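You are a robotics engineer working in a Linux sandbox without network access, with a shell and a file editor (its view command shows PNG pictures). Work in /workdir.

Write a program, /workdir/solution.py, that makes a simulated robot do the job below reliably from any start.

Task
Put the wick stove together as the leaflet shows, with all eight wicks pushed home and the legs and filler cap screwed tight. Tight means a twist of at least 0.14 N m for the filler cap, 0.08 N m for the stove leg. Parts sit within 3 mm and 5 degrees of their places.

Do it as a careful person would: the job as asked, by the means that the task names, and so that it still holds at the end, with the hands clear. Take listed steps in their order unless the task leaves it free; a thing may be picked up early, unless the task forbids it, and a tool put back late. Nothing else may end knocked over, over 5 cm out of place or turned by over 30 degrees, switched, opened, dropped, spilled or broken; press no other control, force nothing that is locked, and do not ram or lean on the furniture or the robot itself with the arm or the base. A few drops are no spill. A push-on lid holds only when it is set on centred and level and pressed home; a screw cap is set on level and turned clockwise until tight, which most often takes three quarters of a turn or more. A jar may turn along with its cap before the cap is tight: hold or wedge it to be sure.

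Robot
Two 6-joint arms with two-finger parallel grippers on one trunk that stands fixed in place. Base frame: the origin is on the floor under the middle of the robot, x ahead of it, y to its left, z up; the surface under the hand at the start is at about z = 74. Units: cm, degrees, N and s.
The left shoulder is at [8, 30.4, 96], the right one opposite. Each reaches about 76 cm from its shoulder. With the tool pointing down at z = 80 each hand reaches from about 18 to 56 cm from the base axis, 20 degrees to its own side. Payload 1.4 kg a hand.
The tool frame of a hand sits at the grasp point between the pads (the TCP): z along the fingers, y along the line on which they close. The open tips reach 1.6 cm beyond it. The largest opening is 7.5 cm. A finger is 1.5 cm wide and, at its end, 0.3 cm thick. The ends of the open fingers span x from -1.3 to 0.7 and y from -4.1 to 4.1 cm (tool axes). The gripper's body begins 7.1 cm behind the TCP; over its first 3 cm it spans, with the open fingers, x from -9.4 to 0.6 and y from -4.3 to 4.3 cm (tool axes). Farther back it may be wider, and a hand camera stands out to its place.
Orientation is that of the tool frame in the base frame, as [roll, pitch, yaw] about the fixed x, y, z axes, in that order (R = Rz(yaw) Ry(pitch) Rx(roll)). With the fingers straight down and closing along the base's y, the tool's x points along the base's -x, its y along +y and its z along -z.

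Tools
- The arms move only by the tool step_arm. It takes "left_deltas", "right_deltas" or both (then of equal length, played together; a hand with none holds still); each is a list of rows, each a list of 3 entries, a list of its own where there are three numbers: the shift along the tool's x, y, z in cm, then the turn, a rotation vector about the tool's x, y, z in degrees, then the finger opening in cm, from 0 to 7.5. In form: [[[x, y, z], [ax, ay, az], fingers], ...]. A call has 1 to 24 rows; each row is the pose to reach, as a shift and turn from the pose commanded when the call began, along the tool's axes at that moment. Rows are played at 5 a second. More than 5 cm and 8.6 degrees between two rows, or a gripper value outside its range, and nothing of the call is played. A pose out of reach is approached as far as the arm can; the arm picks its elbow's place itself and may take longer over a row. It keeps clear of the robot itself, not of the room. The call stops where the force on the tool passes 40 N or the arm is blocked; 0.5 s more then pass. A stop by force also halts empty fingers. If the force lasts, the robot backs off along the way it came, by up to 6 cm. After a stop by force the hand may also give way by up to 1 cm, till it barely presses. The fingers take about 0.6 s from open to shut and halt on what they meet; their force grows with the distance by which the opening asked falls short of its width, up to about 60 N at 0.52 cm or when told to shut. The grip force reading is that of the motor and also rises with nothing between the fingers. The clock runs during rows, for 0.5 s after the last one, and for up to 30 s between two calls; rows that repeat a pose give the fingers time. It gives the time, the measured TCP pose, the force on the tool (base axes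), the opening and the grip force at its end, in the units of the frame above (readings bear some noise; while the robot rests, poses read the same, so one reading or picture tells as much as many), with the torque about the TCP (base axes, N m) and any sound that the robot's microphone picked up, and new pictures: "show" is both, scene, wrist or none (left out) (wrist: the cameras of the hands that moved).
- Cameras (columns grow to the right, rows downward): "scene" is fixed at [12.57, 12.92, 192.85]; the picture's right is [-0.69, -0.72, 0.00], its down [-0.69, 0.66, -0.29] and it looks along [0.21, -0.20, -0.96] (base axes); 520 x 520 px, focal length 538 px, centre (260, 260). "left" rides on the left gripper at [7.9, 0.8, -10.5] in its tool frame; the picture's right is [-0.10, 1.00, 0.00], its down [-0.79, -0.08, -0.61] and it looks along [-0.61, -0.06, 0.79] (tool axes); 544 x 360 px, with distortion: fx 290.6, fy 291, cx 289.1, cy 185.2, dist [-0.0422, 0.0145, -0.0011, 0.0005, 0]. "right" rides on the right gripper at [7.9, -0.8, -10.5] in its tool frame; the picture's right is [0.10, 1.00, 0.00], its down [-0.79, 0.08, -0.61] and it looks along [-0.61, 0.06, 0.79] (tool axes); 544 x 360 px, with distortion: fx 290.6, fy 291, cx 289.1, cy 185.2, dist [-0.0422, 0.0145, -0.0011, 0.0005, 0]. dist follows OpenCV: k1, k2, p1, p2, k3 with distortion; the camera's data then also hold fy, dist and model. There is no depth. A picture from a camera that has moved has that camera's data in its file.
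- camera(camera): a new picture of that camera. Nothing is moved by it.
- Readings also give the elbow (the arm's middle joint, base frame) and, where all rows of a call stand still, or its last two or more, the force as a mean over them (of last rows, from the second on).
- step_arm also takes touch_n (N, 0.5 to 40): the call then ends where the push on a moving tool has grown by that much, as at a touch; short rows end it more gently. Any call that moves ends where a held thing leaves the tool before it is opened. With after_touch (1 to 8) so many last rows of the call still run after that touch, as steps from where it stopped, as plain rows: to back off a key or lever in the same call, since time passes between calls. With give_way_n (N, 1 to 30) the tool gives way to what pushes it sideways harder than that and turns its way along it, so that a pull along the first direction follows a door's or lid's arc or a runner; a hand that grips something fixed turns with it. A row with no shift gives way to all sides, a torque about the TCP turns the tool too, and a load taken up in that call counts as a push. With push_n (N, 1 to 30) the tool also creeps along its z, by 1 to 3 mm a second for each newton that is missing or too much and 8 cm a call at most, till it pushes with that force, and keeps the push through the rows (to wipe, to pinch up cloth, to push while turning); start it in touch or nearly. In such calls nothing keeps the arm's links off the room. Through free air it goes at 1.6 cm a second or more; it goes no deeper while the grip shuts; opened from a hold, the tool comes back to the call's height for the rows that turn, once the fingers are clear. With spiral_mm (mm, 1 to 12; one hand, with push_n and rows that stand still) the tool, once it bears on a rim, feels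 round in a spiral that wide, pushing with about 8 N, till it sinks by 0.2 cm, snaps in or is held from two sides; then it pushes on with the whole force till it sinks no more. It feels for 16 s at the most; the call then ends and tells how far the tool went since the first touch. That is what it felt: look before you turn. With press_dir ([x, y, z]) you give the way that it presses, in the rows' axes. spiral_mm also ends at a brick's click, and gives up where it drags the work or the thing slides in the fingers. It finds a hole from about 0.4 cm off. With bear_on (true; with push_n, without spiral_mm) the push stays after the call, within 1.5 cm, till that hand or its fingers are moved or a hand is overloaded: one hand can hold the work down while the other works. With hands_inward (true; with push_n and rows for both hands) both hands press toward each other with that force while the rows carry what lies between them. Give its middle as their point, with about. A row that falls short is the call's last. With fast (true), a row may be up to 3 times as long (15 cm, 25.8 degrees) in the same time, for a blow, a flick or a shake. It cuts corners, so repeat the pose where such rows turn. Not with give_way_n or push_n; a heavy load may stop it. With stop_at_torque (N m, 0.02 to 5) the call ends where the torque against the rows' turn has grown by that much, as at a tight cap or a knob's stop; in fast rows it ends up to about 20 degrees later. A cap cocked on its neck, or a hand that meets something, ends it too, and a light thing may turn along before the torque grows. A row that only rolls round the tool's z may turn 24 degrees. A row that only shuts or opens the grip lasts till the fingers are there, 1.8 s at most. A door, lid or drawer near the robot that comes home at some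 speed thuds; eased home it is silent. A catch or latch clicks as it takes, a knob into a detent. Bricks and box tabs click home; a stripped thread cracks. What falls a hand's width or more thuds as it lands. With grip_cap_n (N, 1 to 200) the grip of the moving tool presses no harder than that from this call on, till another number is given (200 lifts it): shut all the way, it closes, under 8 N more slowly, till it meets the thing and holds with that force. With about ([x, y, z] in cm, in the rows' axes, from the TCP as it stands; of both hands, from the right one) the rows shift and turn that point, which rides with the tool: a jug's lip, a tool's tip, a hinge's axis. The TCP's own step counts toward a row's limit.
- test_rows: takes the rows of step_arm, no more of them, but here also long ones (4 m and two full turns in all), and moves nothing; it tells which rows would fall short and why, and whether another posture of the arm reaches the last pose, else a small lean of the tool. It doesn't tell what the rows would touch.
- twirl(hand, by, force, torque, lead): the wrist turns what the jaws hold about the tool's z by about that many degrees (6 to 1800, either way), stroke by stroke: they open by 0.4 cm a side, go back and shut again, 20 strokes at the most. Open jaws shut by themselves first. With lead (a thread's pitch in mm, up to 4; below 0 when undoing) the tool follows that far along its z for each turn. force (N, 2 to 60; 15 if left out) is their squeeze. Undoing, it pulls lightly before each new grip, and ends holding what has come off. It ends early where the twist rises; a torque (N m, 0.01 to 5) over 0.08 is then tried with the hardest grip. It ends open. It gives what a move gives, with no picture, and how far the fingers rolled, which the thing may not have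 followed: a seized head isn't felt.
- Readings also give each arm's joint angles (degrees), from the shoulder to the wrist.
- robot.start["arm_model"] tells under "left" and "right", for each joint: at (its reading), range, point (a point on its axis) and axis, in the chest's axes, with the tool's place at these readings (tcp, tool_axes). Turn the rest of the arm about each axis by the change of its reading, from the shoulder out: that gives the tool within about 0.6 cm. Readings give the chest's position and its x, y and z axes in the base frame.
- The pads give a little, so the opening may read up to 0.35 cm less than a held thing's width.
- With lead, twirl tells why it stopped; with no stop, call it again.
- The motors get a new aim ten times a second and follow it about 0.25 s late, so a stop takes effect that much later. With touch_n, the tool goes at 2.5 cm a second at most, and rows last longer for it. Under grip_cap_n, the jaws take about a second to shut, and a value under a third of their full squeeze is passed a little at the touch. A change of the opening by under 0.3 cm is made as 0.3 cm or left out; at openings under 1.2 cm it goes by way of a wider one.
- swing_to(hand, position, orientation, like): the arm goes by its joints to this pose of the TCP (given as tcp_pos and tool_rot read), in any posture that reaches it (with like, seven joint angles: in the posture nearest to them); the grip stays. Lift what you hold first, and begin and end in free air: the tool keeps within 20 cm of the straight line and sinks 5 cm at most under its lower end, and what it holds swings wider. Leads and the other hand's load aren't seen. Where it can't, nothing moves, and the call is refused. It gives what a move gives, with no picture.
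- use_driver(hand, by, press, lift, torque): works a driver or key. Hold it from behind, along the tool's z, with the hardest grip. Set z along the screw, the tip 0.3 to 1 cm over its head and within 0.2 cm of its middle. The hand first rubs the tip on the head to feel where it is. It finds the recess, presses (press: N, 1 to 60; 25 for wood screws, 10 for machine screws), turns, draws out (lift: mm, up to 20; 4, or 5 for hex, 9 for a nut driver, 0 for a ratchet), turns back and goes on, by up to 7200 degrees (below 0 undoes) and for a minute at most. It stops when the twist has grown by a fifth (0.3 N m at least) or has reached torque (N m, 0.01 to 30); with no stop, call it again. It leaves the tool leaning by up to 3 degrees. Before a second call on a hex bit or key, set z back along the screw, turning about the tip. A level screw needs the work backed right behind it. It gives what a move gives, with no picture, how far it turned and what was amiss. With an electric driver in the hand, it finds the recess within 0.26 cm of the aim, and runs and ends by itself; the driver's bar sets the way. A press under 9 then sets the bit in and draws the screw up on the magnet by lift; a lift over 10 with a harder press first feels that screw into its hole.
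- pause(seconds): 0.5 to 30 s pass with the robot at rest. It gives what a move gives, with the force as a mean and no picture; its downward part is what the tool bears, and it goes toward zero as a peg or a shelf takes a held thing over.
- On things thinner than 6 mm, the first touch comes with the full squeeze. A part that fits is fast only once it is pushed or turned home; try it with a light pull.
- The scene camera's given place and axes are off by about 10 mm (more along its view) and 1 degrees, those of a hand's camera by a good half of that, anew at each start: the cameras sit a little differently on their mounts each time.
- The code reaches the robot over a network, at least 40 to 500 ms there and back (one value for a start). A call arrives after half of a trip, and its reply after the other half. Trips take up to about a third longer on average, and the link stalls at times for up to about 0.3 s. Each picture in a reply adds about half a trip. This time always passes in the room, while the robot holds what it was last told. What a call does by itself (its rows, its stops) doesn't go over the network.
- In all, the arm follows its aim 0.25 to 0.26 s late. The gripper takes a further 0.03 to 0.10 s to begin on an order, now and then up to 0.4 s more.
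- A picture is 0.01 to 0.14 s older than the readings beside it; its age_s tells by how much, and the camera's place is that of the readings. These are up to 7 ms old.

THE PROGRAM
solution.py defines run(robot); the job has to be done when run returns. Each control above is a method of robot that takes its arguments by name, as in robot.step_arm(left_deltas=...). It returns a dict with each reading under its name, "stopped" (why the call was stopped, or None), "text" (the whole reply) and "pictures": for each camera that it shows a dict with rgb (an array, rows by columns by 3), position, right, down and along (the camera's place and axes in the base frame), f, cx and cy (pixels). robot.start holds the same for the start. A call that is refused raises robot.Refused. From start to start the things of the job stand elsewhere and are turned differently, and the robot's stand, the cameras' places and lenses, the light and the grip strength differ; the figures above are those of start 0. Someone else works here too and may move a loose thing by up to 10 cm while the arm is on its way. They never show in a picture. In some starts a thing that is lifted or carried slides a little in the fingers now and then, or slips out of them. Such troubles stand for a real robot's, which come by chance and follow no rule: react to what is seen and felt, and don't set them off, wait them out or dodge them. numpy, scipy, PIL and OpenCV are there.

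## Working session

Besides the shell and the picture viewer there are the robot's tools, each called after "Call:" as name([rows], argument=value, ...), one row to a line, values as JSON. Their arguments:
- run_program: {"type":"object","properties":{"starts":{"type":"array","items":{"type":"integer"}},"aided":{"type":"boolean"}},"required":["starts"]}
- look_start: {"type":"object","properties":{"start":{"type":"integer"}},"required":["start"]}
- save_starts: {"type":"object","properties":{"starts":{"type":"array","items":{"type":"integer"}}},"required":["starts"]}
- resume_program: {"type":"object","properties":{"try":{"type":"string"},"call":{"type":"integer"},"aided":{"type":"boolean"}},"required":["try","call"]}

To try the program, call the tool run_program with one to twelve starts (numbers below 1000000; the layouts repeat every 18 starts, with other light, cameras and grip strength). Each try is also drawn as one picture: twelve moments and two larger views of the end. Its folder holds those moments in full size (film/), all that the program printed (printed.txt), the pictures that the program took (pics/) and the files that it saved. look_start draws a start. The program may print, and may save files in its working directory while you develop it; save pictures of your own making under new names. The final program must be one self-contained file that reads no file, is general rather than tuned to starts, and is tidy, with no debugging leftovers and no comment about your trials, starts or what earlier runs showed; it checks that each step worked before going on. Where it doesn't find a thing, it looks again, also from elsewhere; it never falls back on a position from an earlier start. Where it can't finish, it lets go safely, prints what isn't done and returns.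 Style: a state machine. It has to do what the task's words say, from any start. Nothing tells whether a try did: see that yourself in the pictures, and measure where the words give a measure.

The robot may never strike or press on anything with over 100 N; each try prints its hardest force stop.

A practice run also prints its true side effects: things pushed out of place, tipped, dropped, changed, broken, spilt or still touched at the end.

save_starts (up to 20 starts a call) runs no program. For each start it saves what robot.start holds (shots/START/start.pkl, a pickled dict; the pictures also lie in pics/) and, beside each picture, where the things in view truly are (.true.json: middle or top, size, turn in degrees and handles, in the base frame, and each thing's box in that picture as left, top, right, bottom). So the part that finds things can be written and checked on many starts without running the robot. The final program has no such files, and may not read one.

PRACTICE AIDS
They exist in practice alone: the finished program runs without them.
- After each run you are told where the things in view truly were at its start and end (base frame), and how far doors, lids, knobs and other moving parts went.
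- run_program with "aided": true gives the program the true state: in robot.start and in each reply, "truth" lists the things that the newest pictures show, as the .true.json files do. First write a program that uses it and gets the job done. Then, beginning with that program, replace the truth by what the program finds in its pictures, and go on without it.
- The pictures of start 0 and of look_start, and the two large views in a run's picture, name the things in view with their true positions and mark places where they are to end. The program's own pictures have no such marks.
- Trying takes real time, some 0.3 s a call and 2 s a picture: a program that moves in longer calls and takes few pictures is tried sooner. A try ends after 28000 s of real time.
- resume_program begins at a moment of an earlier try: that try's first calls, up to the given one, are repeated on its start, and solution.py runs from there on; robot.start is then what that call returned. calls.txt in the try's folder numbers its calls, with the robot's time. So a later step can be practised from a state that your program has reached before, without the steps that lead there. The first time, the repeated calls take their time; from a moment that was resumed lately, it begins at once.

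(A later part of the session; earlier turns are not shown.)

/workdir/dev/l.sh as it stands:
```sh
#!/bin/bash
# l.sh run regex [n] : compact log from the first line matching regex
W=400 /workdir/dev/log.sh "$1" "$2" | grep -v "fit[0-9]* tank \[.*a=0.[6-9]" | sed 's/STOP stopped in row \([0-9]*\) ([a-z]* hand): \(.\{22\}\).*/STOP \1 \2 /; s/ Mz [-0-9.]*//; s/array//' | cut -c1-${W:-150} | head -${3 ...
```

```bash
cd /workdir && cat src/50_handling.py
```

```text
# ---------------------------------------------------------------------------------------------
# Picking up, steering and screwing
# ---------------------------------------------------------------------------------------------


STOPOVER = 12.0  # the price of putting a thing down to grip it anew
STROKE = 130  # the longest turn of the hand in screwing
HANDY_TANK = 47.0  # how far ahead the tank may stand for all its seats to be in easy reach
SLIDING = (1.2, 0.25, 1.2, 1.5, 20.0, 1.5)  # how a thing may shift and turn between the pads
HOVER, PROBE = 0.5, 0.7  # how far above a tight spot a thing is lined up, and how deep it is tried
PECKS = [(0.0, 0)] + [(radius, angle) for radius in (0.22, 0.44) for angle in (0, 180, 60, 240, 120, 300)]


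class Plan:
    """Which hand takes a thing how, and the thing's poses (of all that are alike) at both ends."""

    def __init__(self, thing, starts, goals):
        """The cheapest of the ways to hold the thing that both ends have in common."""
        self.thing, self.price, self.direct = thing, np.inf, True
        self.depth, self.turned, self.setbacks = None, 0, 0  # how far the thing has got
        for hand, grip in filter(goals.get, starts):
            (first, start), (last, goal) = starts[hand, grip], goals[hand, grip]
            if first + last + grip.cost < self.price:
                self.hand, self.grip, self.start, self.goal = hand, grip, start, goal
                self.price = first + last + grip.cost


def offset(kind, T, goal):
    """How far a part's foot is from a goal: sideways, upwards, and in degrees."""
    off = inverse(goal) @ T
    angle = tilt(off) if kind.round else min(gap(off, turn)[1] for turn in kind.turns)
    return norm(off[:2, 3]), off[2, 3], angle


def drawn_back(tool, by):
    """A tool pose moved as steeply up as may be at right angles to the fingers' closing."""
    return shifted(tool, by * unit(UP - tool[:3, 1] * np.clip(tool[2, 1], -0.6, 0.6)))


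def ready_pose(kind, grip, T):
    """From where the tool comes down to a grip."""
    return drawn_back(T @ grip.T, kind.height - grip.T[2, 3] + 2.9 if tilt(T) < 45 else kind.lying[2, 3] + 2.6)


class Worker(Looker):
    """The room, with the skills that all steps share."""

    def __init__(self, link):
        super().__init__(link)
        self.work_site = None  # points that the watching hand must see, and tool poses that it must leave free
        self.shunned = []  # hands and grips that have failed

    # Planning

    def plan(self, things, goal, seat=None):
        """The first move on the cheapest way to bring one of the things to the goal, which may be a seat."""
        kind = things[0].kind
        holds = list(itertools.product(self.hands, kind.grips))
        goals = self.ways(things[0], goal, holds, seat.entry if seat else 3.0, seat)
        best = self.first_move({t: self.ways(t, t.T, holds, self.lift_for(t)) for t in things}, holds, goals)
        for thing in things:
            if best.price == np.inf:
                rough = self.ways(thing, thing.T, itertools.product(self.hands, kind.rough_grips), 3.0)
                handiest = sorted(rough, key=lambda hold: rough[hold][0] + hold[1].cost)[:8]
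                best = self.first_move({thing: rough}, holds + handiest, goals)
        if best.price == np.inf:
            things[0].lost = True
            raise Trouble(f"no hand can bring the {kind.name} to its place")
        return best

    def first_move(self, starts, holds, goals):
        """The best plan from the things' starts, straight to the goal or by way of one or two stopovers."""
        plans, some = [Plan(thing, start, goals) for thing, start in starts.items()], next(iter(starts))
        if any(starts.values()) and min(plan.price for plan in plans) > STOPOVER + 5:
            stops = [(self.ways(some, T, holds, 3.0), price) for T, price in self.stopovers(some.kind)]
            last = [price + Plan(None, stop, goals).price for stop, price in stops]
            for (stop, price), direct in zip(stops, last):
                onward = min([direct] + [price + Plan(None, stop, b).price + end for (b, _), end in zip(stops, last)])
                for thing, start in starts.items():
                    plans.append(Plan(thing, start, stop))
                    plans[-1].price, plans[-1].direct = plans[-1].price + onward, False
        return min(plans, key=lambda plan: plan.price)

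    def place_aside(self, plan):
        """The handiest pose in which the held thing can be put down."""
        options = [(extra + price, goal) for T, extra in self.stopovers(plan.thing.kind)
                   for price, goal in self.ways(plan.thing, T, [(plan.hand, plan.grip)], 3.0).values()]
        return min(options, key=lambda option: option[0])[1] if options else None

    def ways(self, thing, T, holds, rise, seat=None):
        """For each hand and grip that can hold the thing at a pose: a price, and the best of all poses alike."""
        ways, poses = {}, thing.kind.alike(T)
        for hand, grip in holds:
            best = np.inf
            for bound, k in sorted((strain(hand, P @ grip.T, grip.rough), k) for k, P in enumerate(poses)):
                price = self.price(hand, thing, grip, poses[k], rise, seat) if bound < best else np.inf
                if price < best:
                    best, ways[hand, grip] = price, (price, poses[k])
        return ways

    def price(self, hand, thing, grip, T, rise, seat):
        """How awkward and cramped it is to hold the thing so and raise it, and to see and swing it on a seat."""
        tools = [drawn_back(T @ grip.T, height) for height in (0, rise / 2, rise)]
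        if tilt(T) > 45 and abs(tools[0][2, 1]) > 0.2 and thing.kind.round:
            return np.inf
        price = max(strain(hand, tool, grip.rough) for tool in tools) + 8 * self.shunned.count((hand, grip))
        if price < np.inf:
            room = self.clearance(hand, tools, grip.opening, [thing], other_arm=False, snug=grip.rough)
            price += max(0, 4 - 4 * room, 5 - 15 * room) if room > (-0.3 if grip.rough else 0.1) else np.inf
        if seat:
            price += 6 * max(0, T[2, 3] + 3.5 - apply(tools[0], hand.mount[:3, 3])[2])
        if price < np.inf and seat and seat.torque:
            low, high = self.swing(hand, thing, tools[0], T[:3, 3], grip.opening, 15)
            price += 3 * (STROKE / (high - low) - 1) if high - low >= 30 else np.inf
            price += 10 * self.hidden(hand, tools[0], apply(raised(T, 2), thing.kind.halo), [thing])
        return price

    def free_spots(self, radius, count):
        """Level places on and between the boards with nothing near them, handy for both arms first."""
        front = max(board.place[0] for board in self.boards) - 15 + radius
        places = self.ground(self.tank.place, self.tank.place[0] - front, 8, 32)[::5, ::5].reshape(-1, 3)
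        rings = [polar(r, a, 0.7) for r in np.arange(0, radius + 3.1, 1.0) for a in range(0, 360, 20)]
        probes = places[:, None] + rings
        free = self.distance(probes.reshape(-1, 3), self.standing()).reshape(len(places), -1).min(1) > 0.6
        places = places[free & (np.ptp(self.level(probes), axis=1) == 0)]
        reach = np.max([np.abs(norm((places - arm_root(hand.side))[:, :2]) - 40) for hand in self.hands], 0)
        spots = []
        for place in places[np.argsort(reach)]:
            if len(spots) < count and all(norm(place - spot) > 8 for spot in spots):
                spots.append(place)
        return spots

    def stopovers(self, kind):
        """Poses in which a part may be put down for a new grip, each with its price."""
        spots = self.free_spots(kind.radius, 5) if kind is not WICK else []
        stands = [(spot, STOPOVER) for spot in spots]
        if kind is REST:
            stands += [(apply(self.tank.T, polar(8.7, a + b, RING_FOOT + 0.33)), 1.5 * STOPOVER)
                       for a in (0, 120, 240) for b in (-28, 28)]
        stops = [(pose(spot, rot_z(a)), price) for spot, price in stands for a in range(0, 1 if kind.round else 180, 30)]
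        if any(tilt(thing.T) > 45 for thing in self.loose(kind)) or kind is WICK:
            stops += [(pose(spot, rot_z(a)) @ kind.lying, 1.2 * STOPOVER)
                      for spot in self.free_spots(max(kind.radius, kind.height / 2), 4)
                      for a in range(0, 180 if kind.reversible else 360, 45)]
        return stops

    def swing(self, hand, thing, tool, axis, opening, step):
        """The angles between which the tool can swing round an upright axis, at most a stroke apart."""
        def free(angle):
            T = about(axis, rot_z(angle)) @ tool
            return (strain(hand, T) < np.inf
                    and self.clearance(hand, [T], opening, [thing], other_arm=False) > 0.15)

        ends, ways = {-step: 0, step: 0}, [-step, step]
        while ways and ends[step] - ends[-step] + step <= STROKE:
            way = ways.pop(0)
            if free(ends[way] + way):
                ends[way] += way
                ways.append(way)
        return ends[-step], ends[step]

    def on_stove(self, thing):
        return norm((thing.place - self.tank.place)[:2]) < 10

    def lift_for(self, thing):
        """How far a thing must come up to be free of what it stands in."""
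        if self.on_stove(thing):
            return max(3.0, 1.0 + max(t.place[2] + t.kind.height for t in self.things if t.fitted) - thing.place[2])
        return 4.5 if thing.kind in (WICK, LEG) else 3.0

    # Picking up and letting go

    def make_way(self, hand, tools):
        """Parks the other hand unless it is well clear of this one at the tool poses."""
        other = self.other(hand)
        balls = np.stack([arm_balls(hand.side, T, WIDEST) for T in tools])
        if arms_apart(balls, arm_balls(other.side, other.tool, other.opening)) < 4:
            self.park(other)

    def move(self, hand, goal, within=0.3):
        """Travels to the goal, and has the other hand make way if need be."""
        self.make_way(hand, [goal])
        path = self.route(hand, goal)
        if path is None:
            self.park(self.other(hand))
        self.travel(hand, goal, within, path)

    def locate(self, plan):
        """Looks at the thing from just above, or else from near there, till its pose is sure."""
        thing, hand, grip = plan.thing, plan.hand, plan.grip
        thing.T, hand.asked, misses = plan.start, grip.opening, 0
        self.make_way(hand, [thing.T @ grip.T])
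        for _ in range(4):
            self.move(hand, self.vantage(hand, thing, ready_pose(thing.kind, grip, thing.T), 0.4 * misses))
            before = thing.T
            if not self.look_at(thing, hand):
                thing.T, misses = before, misses + 1
            elif np.dot(gap(before @ grip.T, thing.T @ grip.T), (1, 0.15)) < 0.7:
                return
            if misses == 2:
                thing.lost = True
                self.blanks.append((thing.kind, thing.middle))
                raise Trouble(f"the {thing.kind.name} is not where it was")

    def grasp(self, plan):
        thing, hand, grip = plan.thing, plan.hand, plan.grip
        above, tool = ready_pose(thing.kind, grip, thing.T), thing.T @ grip.T
        if hand.joints_for(tool)[1] < -2 or self.clearance(hand, [tool], grip.opening, [thing], snug=True) < -0.5:
            raise Trouble(f"the {thing.kind.name} cannot be gripped that way")
        if gap(hand.tool, above)[0] > 1.5:
            hand.asked += 1.2 * (self.clearance(hand, [tool], grip.opening + 1.2, [thing]) > 0.2)
            self.move(hand, above)
        hand.glide([between(above, tool, 0.15), tool], 1.0, 0.15)
        width = hand.grip(0)
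        if not max(0.05, grip.width - 0.45) < width < grip.width + grip.slack + 0.45:
            thing.lost = True
            raise Trouble(f"the fingers missed the {thing.kind.name}")
        thing.T = tool @ grip.hold
        hand.load, hand.hold, hand.held_width = thing, inverse(hand.tool) @ thing.T, width
        hand.hold[1, 3], hand.sure_hold = grip.hold[1, 3], hand.hold

    def let_go(self, hand, opening, rise):
        here, hand.load = hand.tool, None
        hand.follow([here])
        hand.grip(opening)
        if gap(hand.aim, hand.read)[0] > 0.5:
            hand.aim = hand.read
        hand.follow([raised(here, rise)], 1.5)

    def put_down(self, plan):
        """Sets the held thing down on a level surface."""
        hand, thing, tool = plan.hand, plan.thing, plan.goal @ plan.grip.T
        self.move(hand, drawn_back(tool, 4.5 if thing.kind is WICK else 2.5))
        match([hand.shot()], [thing], [0.4, 0.05, 0.4, 1, 5, 5], 0.75, 6, hand.tool, 14,
              others=self.scenery(hand, [thing]))
        hand.hold = inverse(hand.tool) @ thing.T
        down = (tool @ hand.hold)[:3, :3] @ plan.goal[2, :3]
        goal = pose(plan.goal[:3, 3], turn_onto(unit(down), UP) @ (tool @ hand.hold)[:3, :3])
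        hand.glide([raised(goal @ inverse(hand.hold), 0.8)], 1.0, 0.2)
        hand.follow([raised(goal @ inverse(hand.hold), -0.35)], step=0.4, rest=1)
        self.let_go(hand, plan.grip.opening, 3.5)
        thing.T = goal

    def way_in(self):
        """How far the tank should come nearer, without passing the table's edge."""
        return self.tank.place[0] - max(HANDY_TANK, self.table_edge() + 11)

    def draw_tank_near(self):
        """Pulls a far tank in by its neck, as far as the way is free."""
        tank, rim = self.tank, np.array([polar(10, a, 0.8) for a in range(90, 271, 10)])

        def run(angle):
            steps = np.arange(0.0, self.way_in(), 0.5)
            gaps = [self.distance(tank.place + rim + polar(d, angle), self.standing([tank])).min() for d in steps]
            return 0.5 * len(list(itertools.takewhile(lambda room: room > min(0.7, gaps[0] - 0.1), gaps)))

        angle = max((180, 172, 188, 164, 196), key=run)
        if run(angle) < 3:
            return
        neck, way = Thing(TANK_NECK, tank.T @ pose(NECK - UP)), polar(run(angle), angle)
        holds = list(itertools.product(self.hands, TANK_NECK.grips))
        self.things.remove(tank)
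        plan = Plan(neck, *(self.ways(neck, T, holds, 3.0) for T in (neck.T, shifted(neck.T, way))))
        self.things.append(tank)
        if plan.price < np.inf:
            hand, tool = plan.hand, plan.start @ plan.grip.T
            hand.asked = plan.grip.opening
            self.move(hand, raised(tool, 3.0))
            self.follow_stove(hand)
            tool = shifted(tool, apply(tank.T, NECK - UP) - neck.place)
            hand.glide([raised(tool, 2.0), tool], 1.0, 0.15)
            hand.grip(0)
            before = hand.tool
            hand.follow([shifted(tool, way)], 0.8, rest=2)
            tank.T = shifted(tank.T, (hand.tool - before)[:3, 3] * (1, 1, 0))
            self.let_go(hand, plan.grip.opening, 5.0)
            self.find_stove(hand)

    # Steering by eye

    def watch(self, hand, anew=False):
        """Sets the other hand to see the work from the side, across the line of sight from this hand."""
        watcher, (points, tools) = self.other(hand), self.work_site
        middle, distance = points.mean(0), 20 + 0.7 * np.ptp(points, axis=0).max()
        balls = np.stack([arm_balls(hand.side, T, hand.opening + 2) for T in tools])
        eye = apply(tools[0], hand.mount[:3, 3])

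        def cost(T):
            room = arms_apart(balls, arm_balls(watcher.side, T, WIDEST))
            camera = apply(T, watcher.mount[:3, 3])
            crossing = abs(sind(heading(middle - camera) - heading(middle - eye)))
            clutter = np.mean(self.leaflet.cast(camera, unit(points - camera))[1] == PAPER)
            stale = anew and gap(T, watcher.tool)[0] < 8
            return 6 * (1 - crossing) + max(0, 7 - room) + 4 * clutter + 3 * stale if room > 4 else np.inf

        watcher.asked = WIDEST
        views = self.viewpoints(watcher, points, [hand.load], distance, 50, cost)
        best = list(itertools.islice(views, 1))
        if anew or not best or np.dot(gap(best[0], watcher.tool), (1, 0.15)) > 9 or cost(watcher.tool) > cost(best[0]) + 1:
            self.go_to_any(watcher, itertools.chain(best, views))

    def two_views(self, hand):
        """Shots of the work from the hand and from the watching hand, set right by the stove."""
        own = self.anchored(hand)[0]
        for loose in (1.0, 1.5, 2.0):
            side, anchored = self.anchored(self.other(hand), loose)
            if anchored:
                return [own, side]
            self.watch(hand, anew=True)
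        raise Trouble("the stove is not where it was")

    def sight(self, thing, hand):
        """Where the cameras see a thing in or under a hand, in relation to the stove; None if they do not."""
        shots = self.two_views(hand)
        tool = shots[0].T @ inverse(hand.mount)
        others = [t for t in self.things if t.shape and t is not thing] + gripper_bodies(tool, hand.opening)
        lean, pivot = (1.5, pose(tool[:3, 3])) if hand.load else (0.5, pose(thing.middle))
        usual = np.array([0.25, 0.25, 0.25, lean, lean, FLAT if thing.kind.round else 1.5])
        last, sure = (tool @ hand.hold, tool @ hand.sure_hold) if hand.load else (thing.T, thing.T)
        ahead = unit(tool[:3, 3] - shots[0].eye)
        guesses = [(0.85, shifted(sure, d * ahead), usual, pivot, 1) for d in (0, -0.55, 0.55, -1.1, 1.1)]
        guesses += [(0.72, last, usual, pivot, 3), (0.6, last, 3.5 * usual, pivot, 3)]
        guesses += [(0.6, last, SLIDING, tool, 12)] * bool(hand.load)
        best, seen, slid = 0.0, None, False
        for k, (enough, T, spread, frame, tries) in enumerate(guesses):
            if best > enough:
                break
            body, near = Body(thing.shape, T), spread is usual
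            outcome = match(shots, [body], spread, 0.7, tries, frame, (8, 0) if near else (28, 10), others=others)
            if outcome.good(max(0.45, best + (0.04 if near else 0.1)), 5 if hand.load and near else 12):
                best, seen, slid = outcome.agreement, body.T, k > 0
        if seen is not None and hand.load:
            hand.hold = inverse(tool) @ seen
            hand.sure_hold = hand.hold if slid else hand.sure_hold
            thing.T = hand.tool @ hand.hold
        return seen

    def pose_to_bring(self, hand, goal):
        """Looks at the held thing. Gives the tool pose that brings it to the goal, and the way left."""
        thing = hand.load
        seen = self.sight(thing, hand)
        hand.check_load()
        if seen is None:
            raise Trouble(f"the {thing.kind.name} is not seen in the fingers")
        if thing.kind.round:
            goal = pose(goal[:3, 3], turn_onto(seen[:3, 2], goal[:3, 2]) @ seen[:3, :3])
        return goal @ inverse(seen) @ hand.tool, offset(thing.kind, seen, goal)

    def steer(self, hand, goal, within):
        """Brings the held thing to the goal by eye. Gives the tool's pose for that."""
        for _ in range(4):
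            tool, (aside, height, angle) = self.pose_to_bring(hand, goal)
            if aside < within and abs(height) < 0.6 and angle < 1.5:
                break
            hand.glide([raised(tool, max(0, min(height, 0.8))), tool], 1.0, 0.15)
        hand.settle(tool, 0.15)
        return tool

    def thread(self, hand, mouth, depth):
        """Brings the held thing past a tight spot, which it meets at the pose mouth, a depth above its seat.

        A thing that catches there is lifted and tried a little aside. Gives the tool's pose at the mouth.
        """
        unsure = heading(mouth[:3, 3] - apply(self.other(hand).tool, self.other(hand).mount[:3, 3]))
        for radius, angle in PECKS:
            aim = shifted(mouth, polar(radius, unsure + angle))
            tool = raised(self.steer(hand, raised(aim, HOVER), 0.2), -HOVER)
            allowed = 0.27 + max(0.0, PROBE - depth)
            for harder in (False, True):
                hand.settle(hand.braced(raised(tool, -PROBE - 0.4)) if harder else raised(tool, -PROBE), 0.15, 0.3)
                short = hand.tool[2, 3] - tool[2, 3] + PROBE
                upright, (aside, height, lean) = self.pose_to_bring(hand, raised(mouth, -PROBE))
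                if short < allowed and aside < 0.6 and height + hand.load.kind.radius * sind(lean) < allowed + 0.15:
                    return raised(upright, PROBE)
                if height > PROBE - 0.05 or aside > 0.6:
                    break
            hand.follow([raised(tool, HOVER + 0.2)], 1.0)
        raise Trouble(f"the {hand.load.kind.name} does not go in")

    @staticmethod
    def lower(hand, end, beyond):
        """Lets the held thing down to the tool pose, and tells what is left of the way."""
        hand.follow([raised(end, -beyond)], step=0.5, rest=1, touch_n=16)
        hand.check_load()
        return hand.tool[2, 3] - end[2, 3]

    @staticmethod
    def push_home(hand, depth):
        """Works the held thing down a tube, with a wiggle against binding. Tells what is left of the depth."""
        end, left = raised(hand.tool, -depth), [np.inf, np.inf, depth]
        while True:
            stopped = hand.settle(hand.braced(raised(end, max(left[-1] - 1.5, -0.7))), 0.3)
            left.append(hand.tool[2, 3] - end[2, 3])
            home = left[-1] < 0.1 and left[-2] < 0.8 or left[-2] < 0.4
            if stopped or home or hand.force[2] > 28 or left[-4] - left[-1] < 0.15:
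                return left[-1]

    # Screwing

    def screw(self, hand, thing, grip, torque):
        """Turns the held thing clockwise, stroke by stroke, till fresh grips turn it no further."""
        start, axis = raised(thing.T @ grip.T, -0.15), thing.place
        low, high = self.swing(hand, thing, start, axis, grip.opening, 5)
        hand.load, stops = None, 0

        def arc(a, b, tool=start):
            return [about(axis, rot_z(x)) @ tool for x in np.linspace(a, b, 16)[1:]]

        hand.follow(arc(0, low, raised(hand.tool, -0.3)), stop_at_torque=2 * torque)
        angle = heading((hand.tool @ inverse(start))[:3, 0])
        total = -angle
        for _ in range(2200 // max(30, int(high - low))):
            hand.grip(grip.opening)
            back = min(high, max(angle, low + 45)) if stops else high
            hand.follow(arc(angle, back), turn=24, fast=True)
            hand.grip(0)
            quick = total + back - low < 900 and not stops
            stopped = hand.follow(arc(back, low), turn=18 if quick else 4 if stops else 8, fast=quick,
                                  stop_at_torque=torque * (2 if stops else 1))
            if abs(hand.opening - grip.width) > 0.45 or stopped and "torque" not in stopped:
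                raise Trouble(f"the fingers lost the {thing.kind.name}")
            angle = heading((hand.tool @ inverse(start))[:3, 0])
            total, stops = total + back - angle, stops + 1 if stopped else 0
            if stops >= 3 and back - angle < 30:
                return total
        hand.load, hand.hold = thing, grip.hold
        raise Trouble(f"the {thing.kind.name} does not come tight")
```

```bash
cd /workdir && cat src/60_assembly.py && cat dev/x4.py dev/x7.py
```

```text
# ---------------------------------------------------------------------------------------------
# The assembly, as a state machine
# ---------------------------------------------------------------------------------------------

PATIENCE = 7  # how often things may go wrong on the way to one seat


class Seat:
    """A part's place on the tank, and the way into it as heights above that place.

    mouths: where the part meets a tight spot. set_on: where it stands before it is pushed or screwed home.
    """

    def __init__(self, kind, T, mouths, set_on=0.0, torque=0.0):
        self.kind, self.T, self.mouths, self.set_on, self.torque = kind, T, mouths, set_on, torque
        self.entry, self.thing = mouths[0] + 1.7, None


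def leaflet_seats():
    """All seats, in the order of the leaflet."""
    def at(point, z):
        return pose((point[0], point[1], z))

    return ([Seat(CAP, at(NECK, TANK_TOP), [1.05], 0.48, 0.25)]
            + [Seat(WICK, at(tube, WICK_FOOT), [8.0], 6.5) for tube in TUBES]
            + [Seat(NARROW, pose(7.5 * UP), [4.9, 2.5]), Seat(SPREADER, pose(13.95 * UP), [0.65]),
               Seat(WIDE, pose(6.45 * UP), [10.0, 5.95, 3.55]), Seat(CASING, pose(5.55 * UP), [10.7, 0.85])]
            + [Seat(LEG, at(stud, TANK_TOP), [1.18], 0.33, 0.15) for stud in STUDS]
            + [Seat(RING, pose(RING_FOOT * UP), [1.1])]
            + [Seat(REST, raised(slot, RING_FOOT + 0.33), [0.86]) for slot in SLOTS])


class Assembly(Worker):
    """Each state is a method that returns the next state, or raises Trouble."""

    def __init__(self, link):
        super().__init__(link)
        self.seats, self.seat, self.job, self.troubles = leaflet_seats(), None, None, 0
        self.surveyed = False

    def open_seats(self):
        return [seat for seat in self.seats if seat.thing is None]

    def goal(self, height=0.0):
        """The pose of the part in hand, a height above its seat."""
        return raised(self.tank.T @ self.job.in_tank, height)

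    def start(self):
        self.survey()
        self.surveyed, self.troubles = True, 0
        return self.arrange

    def arrange(self):
        """Brings a far tank within reach, after moving any part that stands in its way."""
        self.job = None
        if self.way_in() < 3:
            return self.choose
        track = [Thing(TANK, shifted(self.tank.T, (-d, 0, 0))) for d in np.linspace(2, self.way_in(), 3)]
        for thing in [t for kind in COUNTS for t in self.loose(kind)]:
            if self.level(thing.place) == TABLE and norm((track[-1].place - thing.place)[:2]) < 10.7 + thing.kind.radius:
                self.things += track
                spots = self.free_spots(thing.kind.radius, 1)
                del self.things[-len(track):]
                if spots and self.troubles < 3:
                    self.job = self.plan([thing], pose(spots[0]))
                    self.job.direct = False
                    return self.pick_up
        self.draw_tank_near()
        return self.choose

    def choose(self):
        """Takes the next seat of the leaflet; of several alike, the farthest."""
        self.job, self.troubles = None, 0
        if not self.open_seats():
            return self.finish
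        alike = [seat for seat in self.open_seats() if seat.kind is self.open_seats()[0].kind]
        source = np.mean([t.place for t in self.loose(alike[0].kind)] or [self.tank.place], 0)
        shoulder = arm_root(self.nearest_hand(source).side)
        self.seat = max(alike, key=lambda seat: norm(apply(self.tank.T, seat.T[:3, 3]) - shoulder))
        return self.fetch

    def fetch(self):
        seat, self.job = self.seat, None
        if not self.loose(seat.kind):
            self.search(seat.kind, self.tank.place, self.homes(seat.kind))
        things = sorted(self.loose(seat.kind), key=lambda thing: norm(thing.place - self.tank.place))
        things = things[:1 if self.on_stove(things[0]) else 3]
        self.job = self.plan(things, self.tank.T @ seat.T, seat)
        self.job.in_tank = inverse(self.tank.T) @ self.job.goal
        return self.pick_up

    def pick_up(self):
        job = self.job
        self.locate(job)
        self.grasp(job)
        job.hand.glide([drawn_back(job.hand.tool, self.lift_for(job.thing))], 1.5, 1.0)
        return self.carry if job.direct else self.stop_over

    def stop_over(self):
        self.put_down(self.job)
        return self.fetch if self.seat else self.arrange

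    def carry(self):
        seat, hand = self.seat, self.job.hand
        tools = [self.goal(height) @ inverse(hand.hold) for height in (seat.mouths[-1], seat.entry + 1, 0)]
        if seat.torque:
            tools += [about(self.goal()[:3, 3], rot_z(a)) @ tools[-1] for a in (-65, -30, 30, 65)]
        part = np.vstack([seat.kind.hull[::1 + len(seat.kind.hull) // 12], seat.kind.halo])
        marks = apply(self.tank.T, [polar(7, a, max(7, seat.T[2, 3])) for a in range(0, 360, 60)])
        self.work_site = np.vstack([apply(self.goal(seat.mouths[-1] + HOVER), part), marks]), tools
        self.move(hand, self.goal(seat.entry) @ inverse(hand.hold))
        self.watch(hand, anew=self.job.setbacks > 0)
        return self.insert

    def insert(self):
        """Brings the part past each tight spot, and lets it down."""
        seat, job, hand = self.seat, self.job, self.job.hand
        for height, lower in zip(seat.mouths, [h + HOVER for h in seat.mouths[1:]] + [seat.set_on]):
            tool = raised(self.thread(hand, self.goal(height), height - seat.set_on), lower - height)
            left = self.lower(hand, tool, 0.25 * (lower == seat.set_on))
            if left > 0.45 and seat.kind is not WICK:
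                raise Trouble(f"the {seat.kind.name} does not go down")
        job.thing.T, job.depth = tool @ hand.hold, seat.set_on + left
        return self.fasten if seat.torque else self.press if seat.set_on else self.release

    def press(self):
        self.job.depth = max(0, self.push_home(self.job.hand, self.job.depth))
        self.job.hand.check_load()
        if self.job.depth > 3.5:
            raise Trouble(f"the {self.seat.kind.name} has gone past its tube")
        return self.release

    def fasten(self):
        self.job.turned += self.screw(self.job.hand, self.job.thing, self.job.grip, self.seat.torque)
        self.job.depth = 0
        return self.release

    def release(self):
        job = self.job
        self.let_go(job.hand, job.grip.opening, job.thing.kind.height - job.grip.T[2, 3] + 3.2)
        job.thing.T = self.goal()
        return self.inspect

    def inspect(self):
        """Makes sure that the part sits where it belongs. One that came tight after many turns does."""
        seat, job, thing = self.seat, self.job, self.job.thing
        self.follow_stove(self.other(job.hand))
        if job.turned < 600 and not self.sits_right():
            self.watch(job.hand, anew=True)
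            if not self.sits_right():
                raise Trouble(f"the {seat.kind.name} does not sit right")
        thing.T, thing.fitted, seat.thing = self.goal(), True, thing
        return self.choose

    def sits_right(self):
        seat, job, thing = self.seat, self.job, self.job.thing
        thing.T = self.goal(job.depth or 0.0)
        seen = self.sight(thing, job.hand)
        thing.lost = seen is None
        if thing.lost:
            return False
        aside, height, lean = offset(seat.kind, seen, self.goal())
        thing.T, job.depth = seen, max(0.0, height) if seat.set_on and aside < 1.0 else None
        return aside < 0.6 and height + seat.kind.radius * sind(lean) < 0.4 and lean < 6

    def regrip(self):
        """Takes hold again of a part that is on its seat but not yet home."""
        job = self.job
        self.move(job.hand, ready_pose(self.seat.kind, job.grip, self.goal(job.depth)))
        self.follow_stove(job.hand)
        job.thing.T = self.goal(job.depth)
        self.grasp(job)
        return self.fasten if self.seat.torque else self.press

    def recover(self):
        """Gets the hands free of what went wrong, finds what was lost, and takes the step up again."""
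        job = self.job
        if not self.surveyed:
            return self.start
        if job and job.hand.load:
            return self.try_again
        if job:
            self.let_go(job.hand, job.grip.opening, 4.0)
        if job and norm((job.hand.tool[:3, 3] - self.tank.place)[:2]) < 15:
            self.follow_stove(self.other(job.hand))
        if job and job.depth is not None and job.thing.lost:
            self.sits_right()
        if job and job.depth is not None and self.seat.set_on and not job.thing.lost:
            return self.regrip
        self.job = None
        for thing in [t for t in self.things if t.lost]:
            self.things.remove(thing)
            self.search(thing.kind, thing.middle, [thing.T, self.settled(thing), *self.homes(thing.kind)])
        return self.fetch if self.seat else self.arrange

    def try_again(self):
        """Lifts the part in hand off the stove for a new try. After the second, it is put down for another grip."""
        job = self.job
        job.setbacks, job.depth = job.setbacks + 1, None
        if job.direct and self.on_stove(job.thing):
            rise = self.goal(self.seat.entry)[2, 3] - job.thing.place[2]
            job.hand.follow([raised(job.hand.tool, max(0, rise))], 1.0)
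            self.follow_stove(self.other(job.hand))
        if job.setbacks > 1 and self.divert():
            self.shunned.append((job.hand, job.grip))
        return self.carry if job.direct else self.stop_over

    def divert(self):
        """Sends the part in hand to a free place instead of its goal, if there is one."""
        goal = self.place_aside(self.job)
        if goal is not None:
            self.job.goal, self.job.direct = goal, False
        return goal is not None

    def give_up(self):
        """Puts down what is held, where that can be done."""
        if self.job and self.job.hand.load:
            if not self.divert():
                self.job.goal = self.job.start
            self.put_down(self.job)
        return self.finish

    def finish(self):
        for hand in self.hands:
            if hand.load or hand.asked == 0:
                self.let_go(hand, hand.opening + 1.5, 4.0)
        for hand in sorted(self.hands, key=lambda hand: -norm(hand.tool[:3, 3] - (45, 0, TABLE))):
            self.park(hand)

    def work(self, state):
        while state:
            try:
                state = state()
            except (Trouble, ValueError, cv2.error) as trouble:
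                print(f"{state.__name__}: {trouble}")
                self.troubles += 1
                ways_on = [self.recover] * PATIENCE + [self.give_up, self.give_up, self.finish, self.finish, None]
                state = ways_on[self.troubles - 1]
        left = [seat.kind.name for seat in self.open_seats()]
        print("Not fitted: " + ", ".join(left) if left else "The stove is put together.")


def run(robot):
    assembly = Assembly(Link(robot))
    assembly.work(assembly.start)
# full run with checkpoints and truth notes; RESUME='path' continues from a checkpoint; UNTIL=n stops after n seats
TRUE={'filler cap':'filler cap','wick':'cotton wick','narrow sleeve':'narrow pierced sleeve','flame spreader':'flame spreader','wide sleeve':'wide pierced sleeve','casing':'burner casing','leg':'stove leg','top ring':'top ring','pan rest':'pan rest'}
def true_offset(w):
    L=w.hands[0].link.state.get('truth',[]); tank=[t for t in L if t['name']=='stove tank']
    if not tank or not w.seat: return ''
    F=pose((*tank[0]['centre'][:2],74),rot_z(tank[0]['yaw']+90)); want=w.seat.T[:3,3]+w.seat.kind.height/2*UP
    P=[(apply(inverse(F),t['centre'])-want,t.get('tilt')) for t in L if t['name']==TRUE[w.seat.kind.name]]
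    return min(P,key=lambda p:norm(p[0])) if P else ''
def _state(name):
    f=getattr(Assembly,name)
    def g(self):
        if name=='choose':
            checkpoint(self,f'{len(self.seats)-len(self.open_seats())} done')
            if len(self.seats)-len(self.open_seats())>=globals().get('UNTIL',99): return None
        else: note('--',name,self.seat.kind.name if self.seat else '',true_offset(self) if name in('fasten','press','release','recover') else '')
        try: r=f(self)
        except Trouble as e: note('!! TROUBLE',e); checkpoint(self,'trouble',True); raise
        except Exception: note('!! TROUBLE EXC',traceback.format_exc()); raise
        if name=='inspect': note('   TRUE',true_offset(self))
        if name=='start':
            for t in self.things:
                if t.kind is not WICK: note('THING',t.kind.name,t.middle,round(tilt(t.T)),round(heading(t.T[:3,0])))
        return r
    g.__name__=name; setattr(Assembly,name,g)
for n in [n for n,f in vars(Assembly).items() if callable(f) and f.__code__.co_argcount==1 and n not in('open_seats','sits_right','divert')]: _state(n)
_plan=Worker.plan
def _p(self,*a,**k):
    t=time.time(); p=_plan(self,*a,**k); note('   PLAN',p.thing.kind.name,p.thing.place,'%.0fs'%(time.time()-t),p.hand.side,p.grip.tag,p.grip.width,round(p.price,1),'' if p.direct else p.goal[:3,3]); return p
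Worker.plan=_p
_bring=Worker.pose_to_bring
def _b(self,*a):
    r=_bring(self,*a); note('   OFF',np.array(r[1])); return r
Worker.pose_to_bring=_b
_offset=offset
def offset(*a):
    r=_offset(*a)
    if sys._getframe(1).f_code.co_name=='sits_right': note('   INSPECT',np.array(r))
    return r
_screw=Worker.screw
def _s(self,*a):
    r=_screw(self,*a); note('   SCREWED',round(r)); return r
Worker.screw=_s
_push=Worker.push_home
def _ph(*a):
    r=_push(*a); note('   PUSHED',round(r,2)); return r
Worker.push_home=staticmethod(_ph)
_steer=Worker.steer
def _st(self,*a):
    note('   PECK'); return _steer(self,*a)
Worker.steer=_st
_vant=Looker.vantage
def _v(self,hand,thing,T,change):
    V=_vant(self,hand,thing,T,change)
    if gap(V,T)[0]>.01: note('   VANTAGE',np.array(gap(V,T)).round())
    return V
Looker.vantage=_v
def body(robot):
    link=Link(robot)
    if 'RESUME' in globals():
        w=restore(RESUME,link); fresh=leaflet_seats()
        for a,b in zip(w.seats,fresh): b.thing=a.thing
        w.seats=fresh; w.work(w.choose)
    else:
        w=Assembly(link); w.seats=[x for x in w.seats if x.kind not in globals().get('SKIP',())]; w.work(w.start)
run=dev_run(body)
# after x4.py: DROPS={start:[kinds]} -> each thing of these kinds is dropped once after its lift (max 3); give_up skips the seat
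START=int(re.findall(r'\d+',os.getcwd())[-1]) if (re:=__import__('re')) and re.findall(r'\d+',os.getcwd()) else -1
_carry=Assembly.carry; DROPPED=[]; _rng=np.random.default_rng(START+1)
def carry(self):
    k=self.seat.kind; key=round(float(self.hands[0].link.robot.start['left_tcp_pos'][0]),2)
    if k in DROPS.get(STARTS.get(key),()) and self.seat not in DROPPED and sum(s.kind is k for s in DROPPED)<3:
        DROPPED.append(self.seat); h=self.job.hand; rng=np.random.default_rng(int(key*100)+len(DROPPED))
        h.follow([raised(about(h.tool[:3,3],from_rotvec(polar(12,rng.uniform(0,360))))@h.tool,2.5)],1.0); note('   DROP',h.load.middle)
        h.grip(self.job.grip.opening); h.grip(0); h.check_load()
    return _carry(self)
Assembly.carry=carry
_give=Assembly.give_up
def give_up(self):
    if self.seat in DROPPED and self.troubles==PATIENCE+1:
        _give(self); note('!! TROUBLE SKIPPED'); self.seats.remove(self.seat); return self.choose
    return _give(self)
Assembly.give_up=give_up
_bears=Looker.bears_out
def _bo(self,thing):
    note('   CANDIDATE',thing.middle,round(tilt(thing.T))); r=_bears(self,thing)
    note('   BEARS',r,thing.middle,round(tilt(thing.T)),[(t['centre'],t.get('tilt')) for t in self.hands[0].link.state.get('truth',[]) if t['name']==TRUE[thing.kind.name] and t.get('tilt',0)>20]); return r
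Looker.bears_out=_bo
```

```bash
cd /workdir && cat src/20_vision.py | sed -n 1,500p | grep -n "^class \|^def \|    def " ; cat dev/shots.py dev/cases.py dev/cp.py; cat /tmp/c2.py; dev/l.sh 28_6 "TROUBLE|CANDID|BEARS|CHECK" 40
```

```text
26:def contrast_table():
37:class Shape:
40:    def __init__(self, step=0.3):
48:    def circle(self, radius, z, at=(0, 0)):
54:    def bead(self, radius, z):
59:    def turned(self, profile, material, at=(0, 0), inner=None, creased=True):
68:    def face(self, corners, material):
82:    def loft(self, sections, material):
90:    def box(self, low, high, material, T=np.eye(4)):
94:    def cast(self, eye, rays, up):
124:    def outline(self, eye):
143:class Body:
146:    def __init__(self, shape, T):
150:    def place(self):
153:    def cast(self, eye, rays):
157:class Shot:
160:    def __init__(self, picture, T, fingers):
169:    def take_in(self, rgb):
176:    def eye(self):
179:    def from_pose(self, T, fingers=None):
187:    def own_parts(self):
190:    def project(self, X):
201:    def rays(self, pixels):
206:    def shows(self, pixels, margin=3):
209:    def likeness(self, material):
217:    def beside_fingers(self):
226:    def without_cloth(self):
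241:    def edge_strength(self, pixels, normals, contrast):
254:def balanced_tints(rgb):
266:def stated_camera(picture):
271:def sample(image, pixels):
277:def grown(image, size):
281:def cast_all(bodies, eye, rays):
287:class Edges:
290:    def __init__(self, shot, bodies, others=()):
311:    def __len__(self):
314:    def thinned(self, count):
320:    def scores(self, pixels):
324:    def colour_scores(self, pixels, material, likeness):
333:    def best_shift(self, reach):
341:    def search(self, pixels, reach):
352:class Fit:
355:    def __init__(self, motion, agreement, points):
358:    def good(self, agreement=0.5, points=15):
362:def fit(shots, bodies, spread, others=(), frame=None, jump=0, reaches=(5, 3.5, 2.5, 2, 2)):
410:def match(shots, bodies, spread, enough=0.7, tries=5, frame=None, jump=0, **options):
433:def grid(low, high):
438:class Cover:
441:    def __init__(self, outlined, blocks):
444:    def free(self, shot):
455:    def sight(self, shot, points, free=None):
466:class Sketch:
469:    def __init__(self, shape, mark, colour, least, turns=(0,), posture=np.eye(4)):
473:    def scan(self, shot, likeness, posture, places, wanted):
489:    def evidence(self, shots, places, cover):
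# shots_of(run,w,a,b): all shots taken between calls a and b, posed by the world w ; true_things(run,w)
exec(open('/workdir/dev/cp.py').read())
NAMES={'narrow pierced sleeve':NARROW,'flame spreader':SPREADER,'wide pierced sleeve':WIDE,'burner casing':CASING,'pan rest':REST,'filler cap':CAP,'top ring':RING,'stove leg':LEG,'cotton wick':WICK}
def cps(run): return sorted(int(f[:-4]) for f in os.listdir(rundir(run)+'/cp'))
def shots_of(run,w,a,b):
    F_of(run); s=int(run.split('_')[1]); st=pickle.load(open(f'/workdir/shots/{s}/start.pkl','rb')); L=FL(); L.state=dict(st); M={x:Hand(L,x).mount for x in ('left','right')}
    moves={}
    for l in open(rundir(run)+'/log.txt'):
        m=re.match(r'#(\d+) t\d+ (\w) .* o (\S+)',l)
        if m: moves[int(m[1])]=m[2],float(m[3])
    files=sorted(glob.glob(rundir(run)+'/pics/*.png'),key=lambda f:int(os.path.basename(f).split('_')[0])); op={'l':7.5,'r':7.5}; k=0; out=[]
    for n in range(1,b+1):
        if n in moves: op[moves[n][0]]=moves[n][1]; continue
        if n>=a:
            side=files[k-NP[run]][:-4].split('_')[-1]; p=picture(run,(n,side,k)); h=w.hands[side=='right']; read=stated_camera(p)@inverse(M[side]); tool=true_pose(side,read,h.errors)
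            sh=Shot(p,tool@h.mount,gripper_bodies(tool,op[side[0]])); sh.taken=h,read,op[side[0]]; sh.call=(n,side,k); out.append(sh)
        k+=1
    return out
def true_things(run,w):
    s=int(run.split('_')[1])%18; S=pickle.load(open(rundir(f'{16 if s<9 else 17}_{s}')+'/survey.pkl','rb')); seen=[]
    for t in S['truth']+[t for l in S['looks'] for t in l[3]]:
        if not any(t['name']==u['name'] and norm(np.array(t['centre'])-u['centre'])<.5 for u in seen): seen.append(t)
    tt=[t for t in seen if t['name']=='stove tank'][0]; M=w.tank.T@inverse(pose((*tt['centre'][:2],74),rot_z(tt['yaw']+90)))
    return [(NAMES[t['name']],apply(M,t['centre'])) for t in seen if t['name'] in NAMES]
def survey_of(run):
    """the world just before take_stock, and the survey's shots"""
    w=world(run,cps(run)[0]); L=open(rundir(run)+'/log.txt').read(); end=int(re.findall(r'\n#(\d+)',L.split('EV board')[0])[-1])+1
    m=re.search(r'THING tank \[(.*?)\] \d+ (\S+)',L); p=np.array(m[1].split(),float)
    if norm(p[:2]-w.tank.place[:2])>.1: w.tank.T=pose((*p[:2],74),rot_z(float(m[2])))
    w.things=[w.tank,Thing(UNSEEN,pose(w.tank.place))]; w.boards=[]; w.blanks=[]; w.shunned=[]
    return w,[s.without_cloth() for s in shots_of(run,w,1,end)[-22:]]
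RUNS=[f'23_{s}' for s in range(8)]+[f'24_{s}' for s in range(8,16)]
# lost-thing cases: (run, first call, last call, kind, true middle in the true frame)
exec(open('/workdir/dev/shots.py').read())
CASES={'r16':('27_16',856,864,'REST',(31.4,-44,74.5)),'r0':('27_0',816,824,'REST',(29.5,-57.4,74.5)),'w11':('27_11',247,254,'WICK',(62.1,2.1,74.4)),
 'l9':('24_9',602,610,'LEG',(67.6,4.1,74.7))}
def believed(run,w,p):
    s=int(run.split('_')[1]); T=pickle.load(open(rundir(run)+'/truth.pkl','rb')) if False else None
    return np.array(p,float)
def case(name):
    run,a,b,kind,p=CASES[name]; w=world(run,[c for c in cps(run) if c<=a][-1]); lost=[t for t in w.things if t.lost]
    w.things=[t for t in w.things if not t.lost]; w.rack=[t for t in w.things if t.kind is RACK][0]; w.leaflet=[t for t in w.things if t.kind is LEAFLET][0]
    return w,shots_of(run,w,a,b),globals()[kind],np.array(p,float),lost
# world(run, n): the Assembly at a checkpoint, with a fake link whose readings follow the aims
exec(open('/workdir/dev/refit.py').read())
class FL:
    def __init__(s): s.state={}
def put(hand,T,opening=None):
    st=hand.link.state; st[hand.side+'_tcp_pos']=T[:3,3].tolist(); st[hand.side+'_tool_rot']=Rotation.from_matrix(T[:3,:3]).as_euler('xyz',degrees=True).tolist(); hand.aim=T
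    st[hand.side+'_opening']=(hand.held_width if hand.load else hand.asked) if opening is None else opening; st[hand.side+'_force']=[0,0,0]
def world(run,n):
    link=FL(); SH=shapes()
    class U(pickle.Unpickler):
        def persistent_load(self,p):
            if p[0]=='kind': return [k for k in globals().values() if isinstance(k,Kind) and k.name==p[1]][0]
            if p[0]=='shape': return SH[p[1]]
            return link if p[0]=='link' else globals()[p[1]]
    if n<0: n=sorted(int(f[:-4]) for f in os.listdir(rundir(run)+'/cp'))[-n-1]
    w=U(open(f'{rundir(run)}/cp/{n}.pkl','rb')).load()
    for h in w.hands: put(h,h.aim)
    return w
exec(open('/workdir/dev/cases.py').read())
import sys
for name in sys.argv[1:]:
    w,shots,kind,p,lost=case(name)
    shots=[s.without_cloth() for s in shots]; places=w.ground(lost[0].middle,14,14,14)
    for sk in SKETCHES[kind]:
        for score,T in itertools.islice(w.peaks(kind,sk,shots,places),6):
            t=Thing(kind,T); m=w.measure(t,shots); print(name,SKETCHES[kind].index(sk),'EV %.2f m %.2f = %.2f'%(score,m,score*m),t.middle,round(tilt(t.T)),'TRUE' if norm((t.middle-p)[:2])<2.5 else '',w.has_room(t))
```

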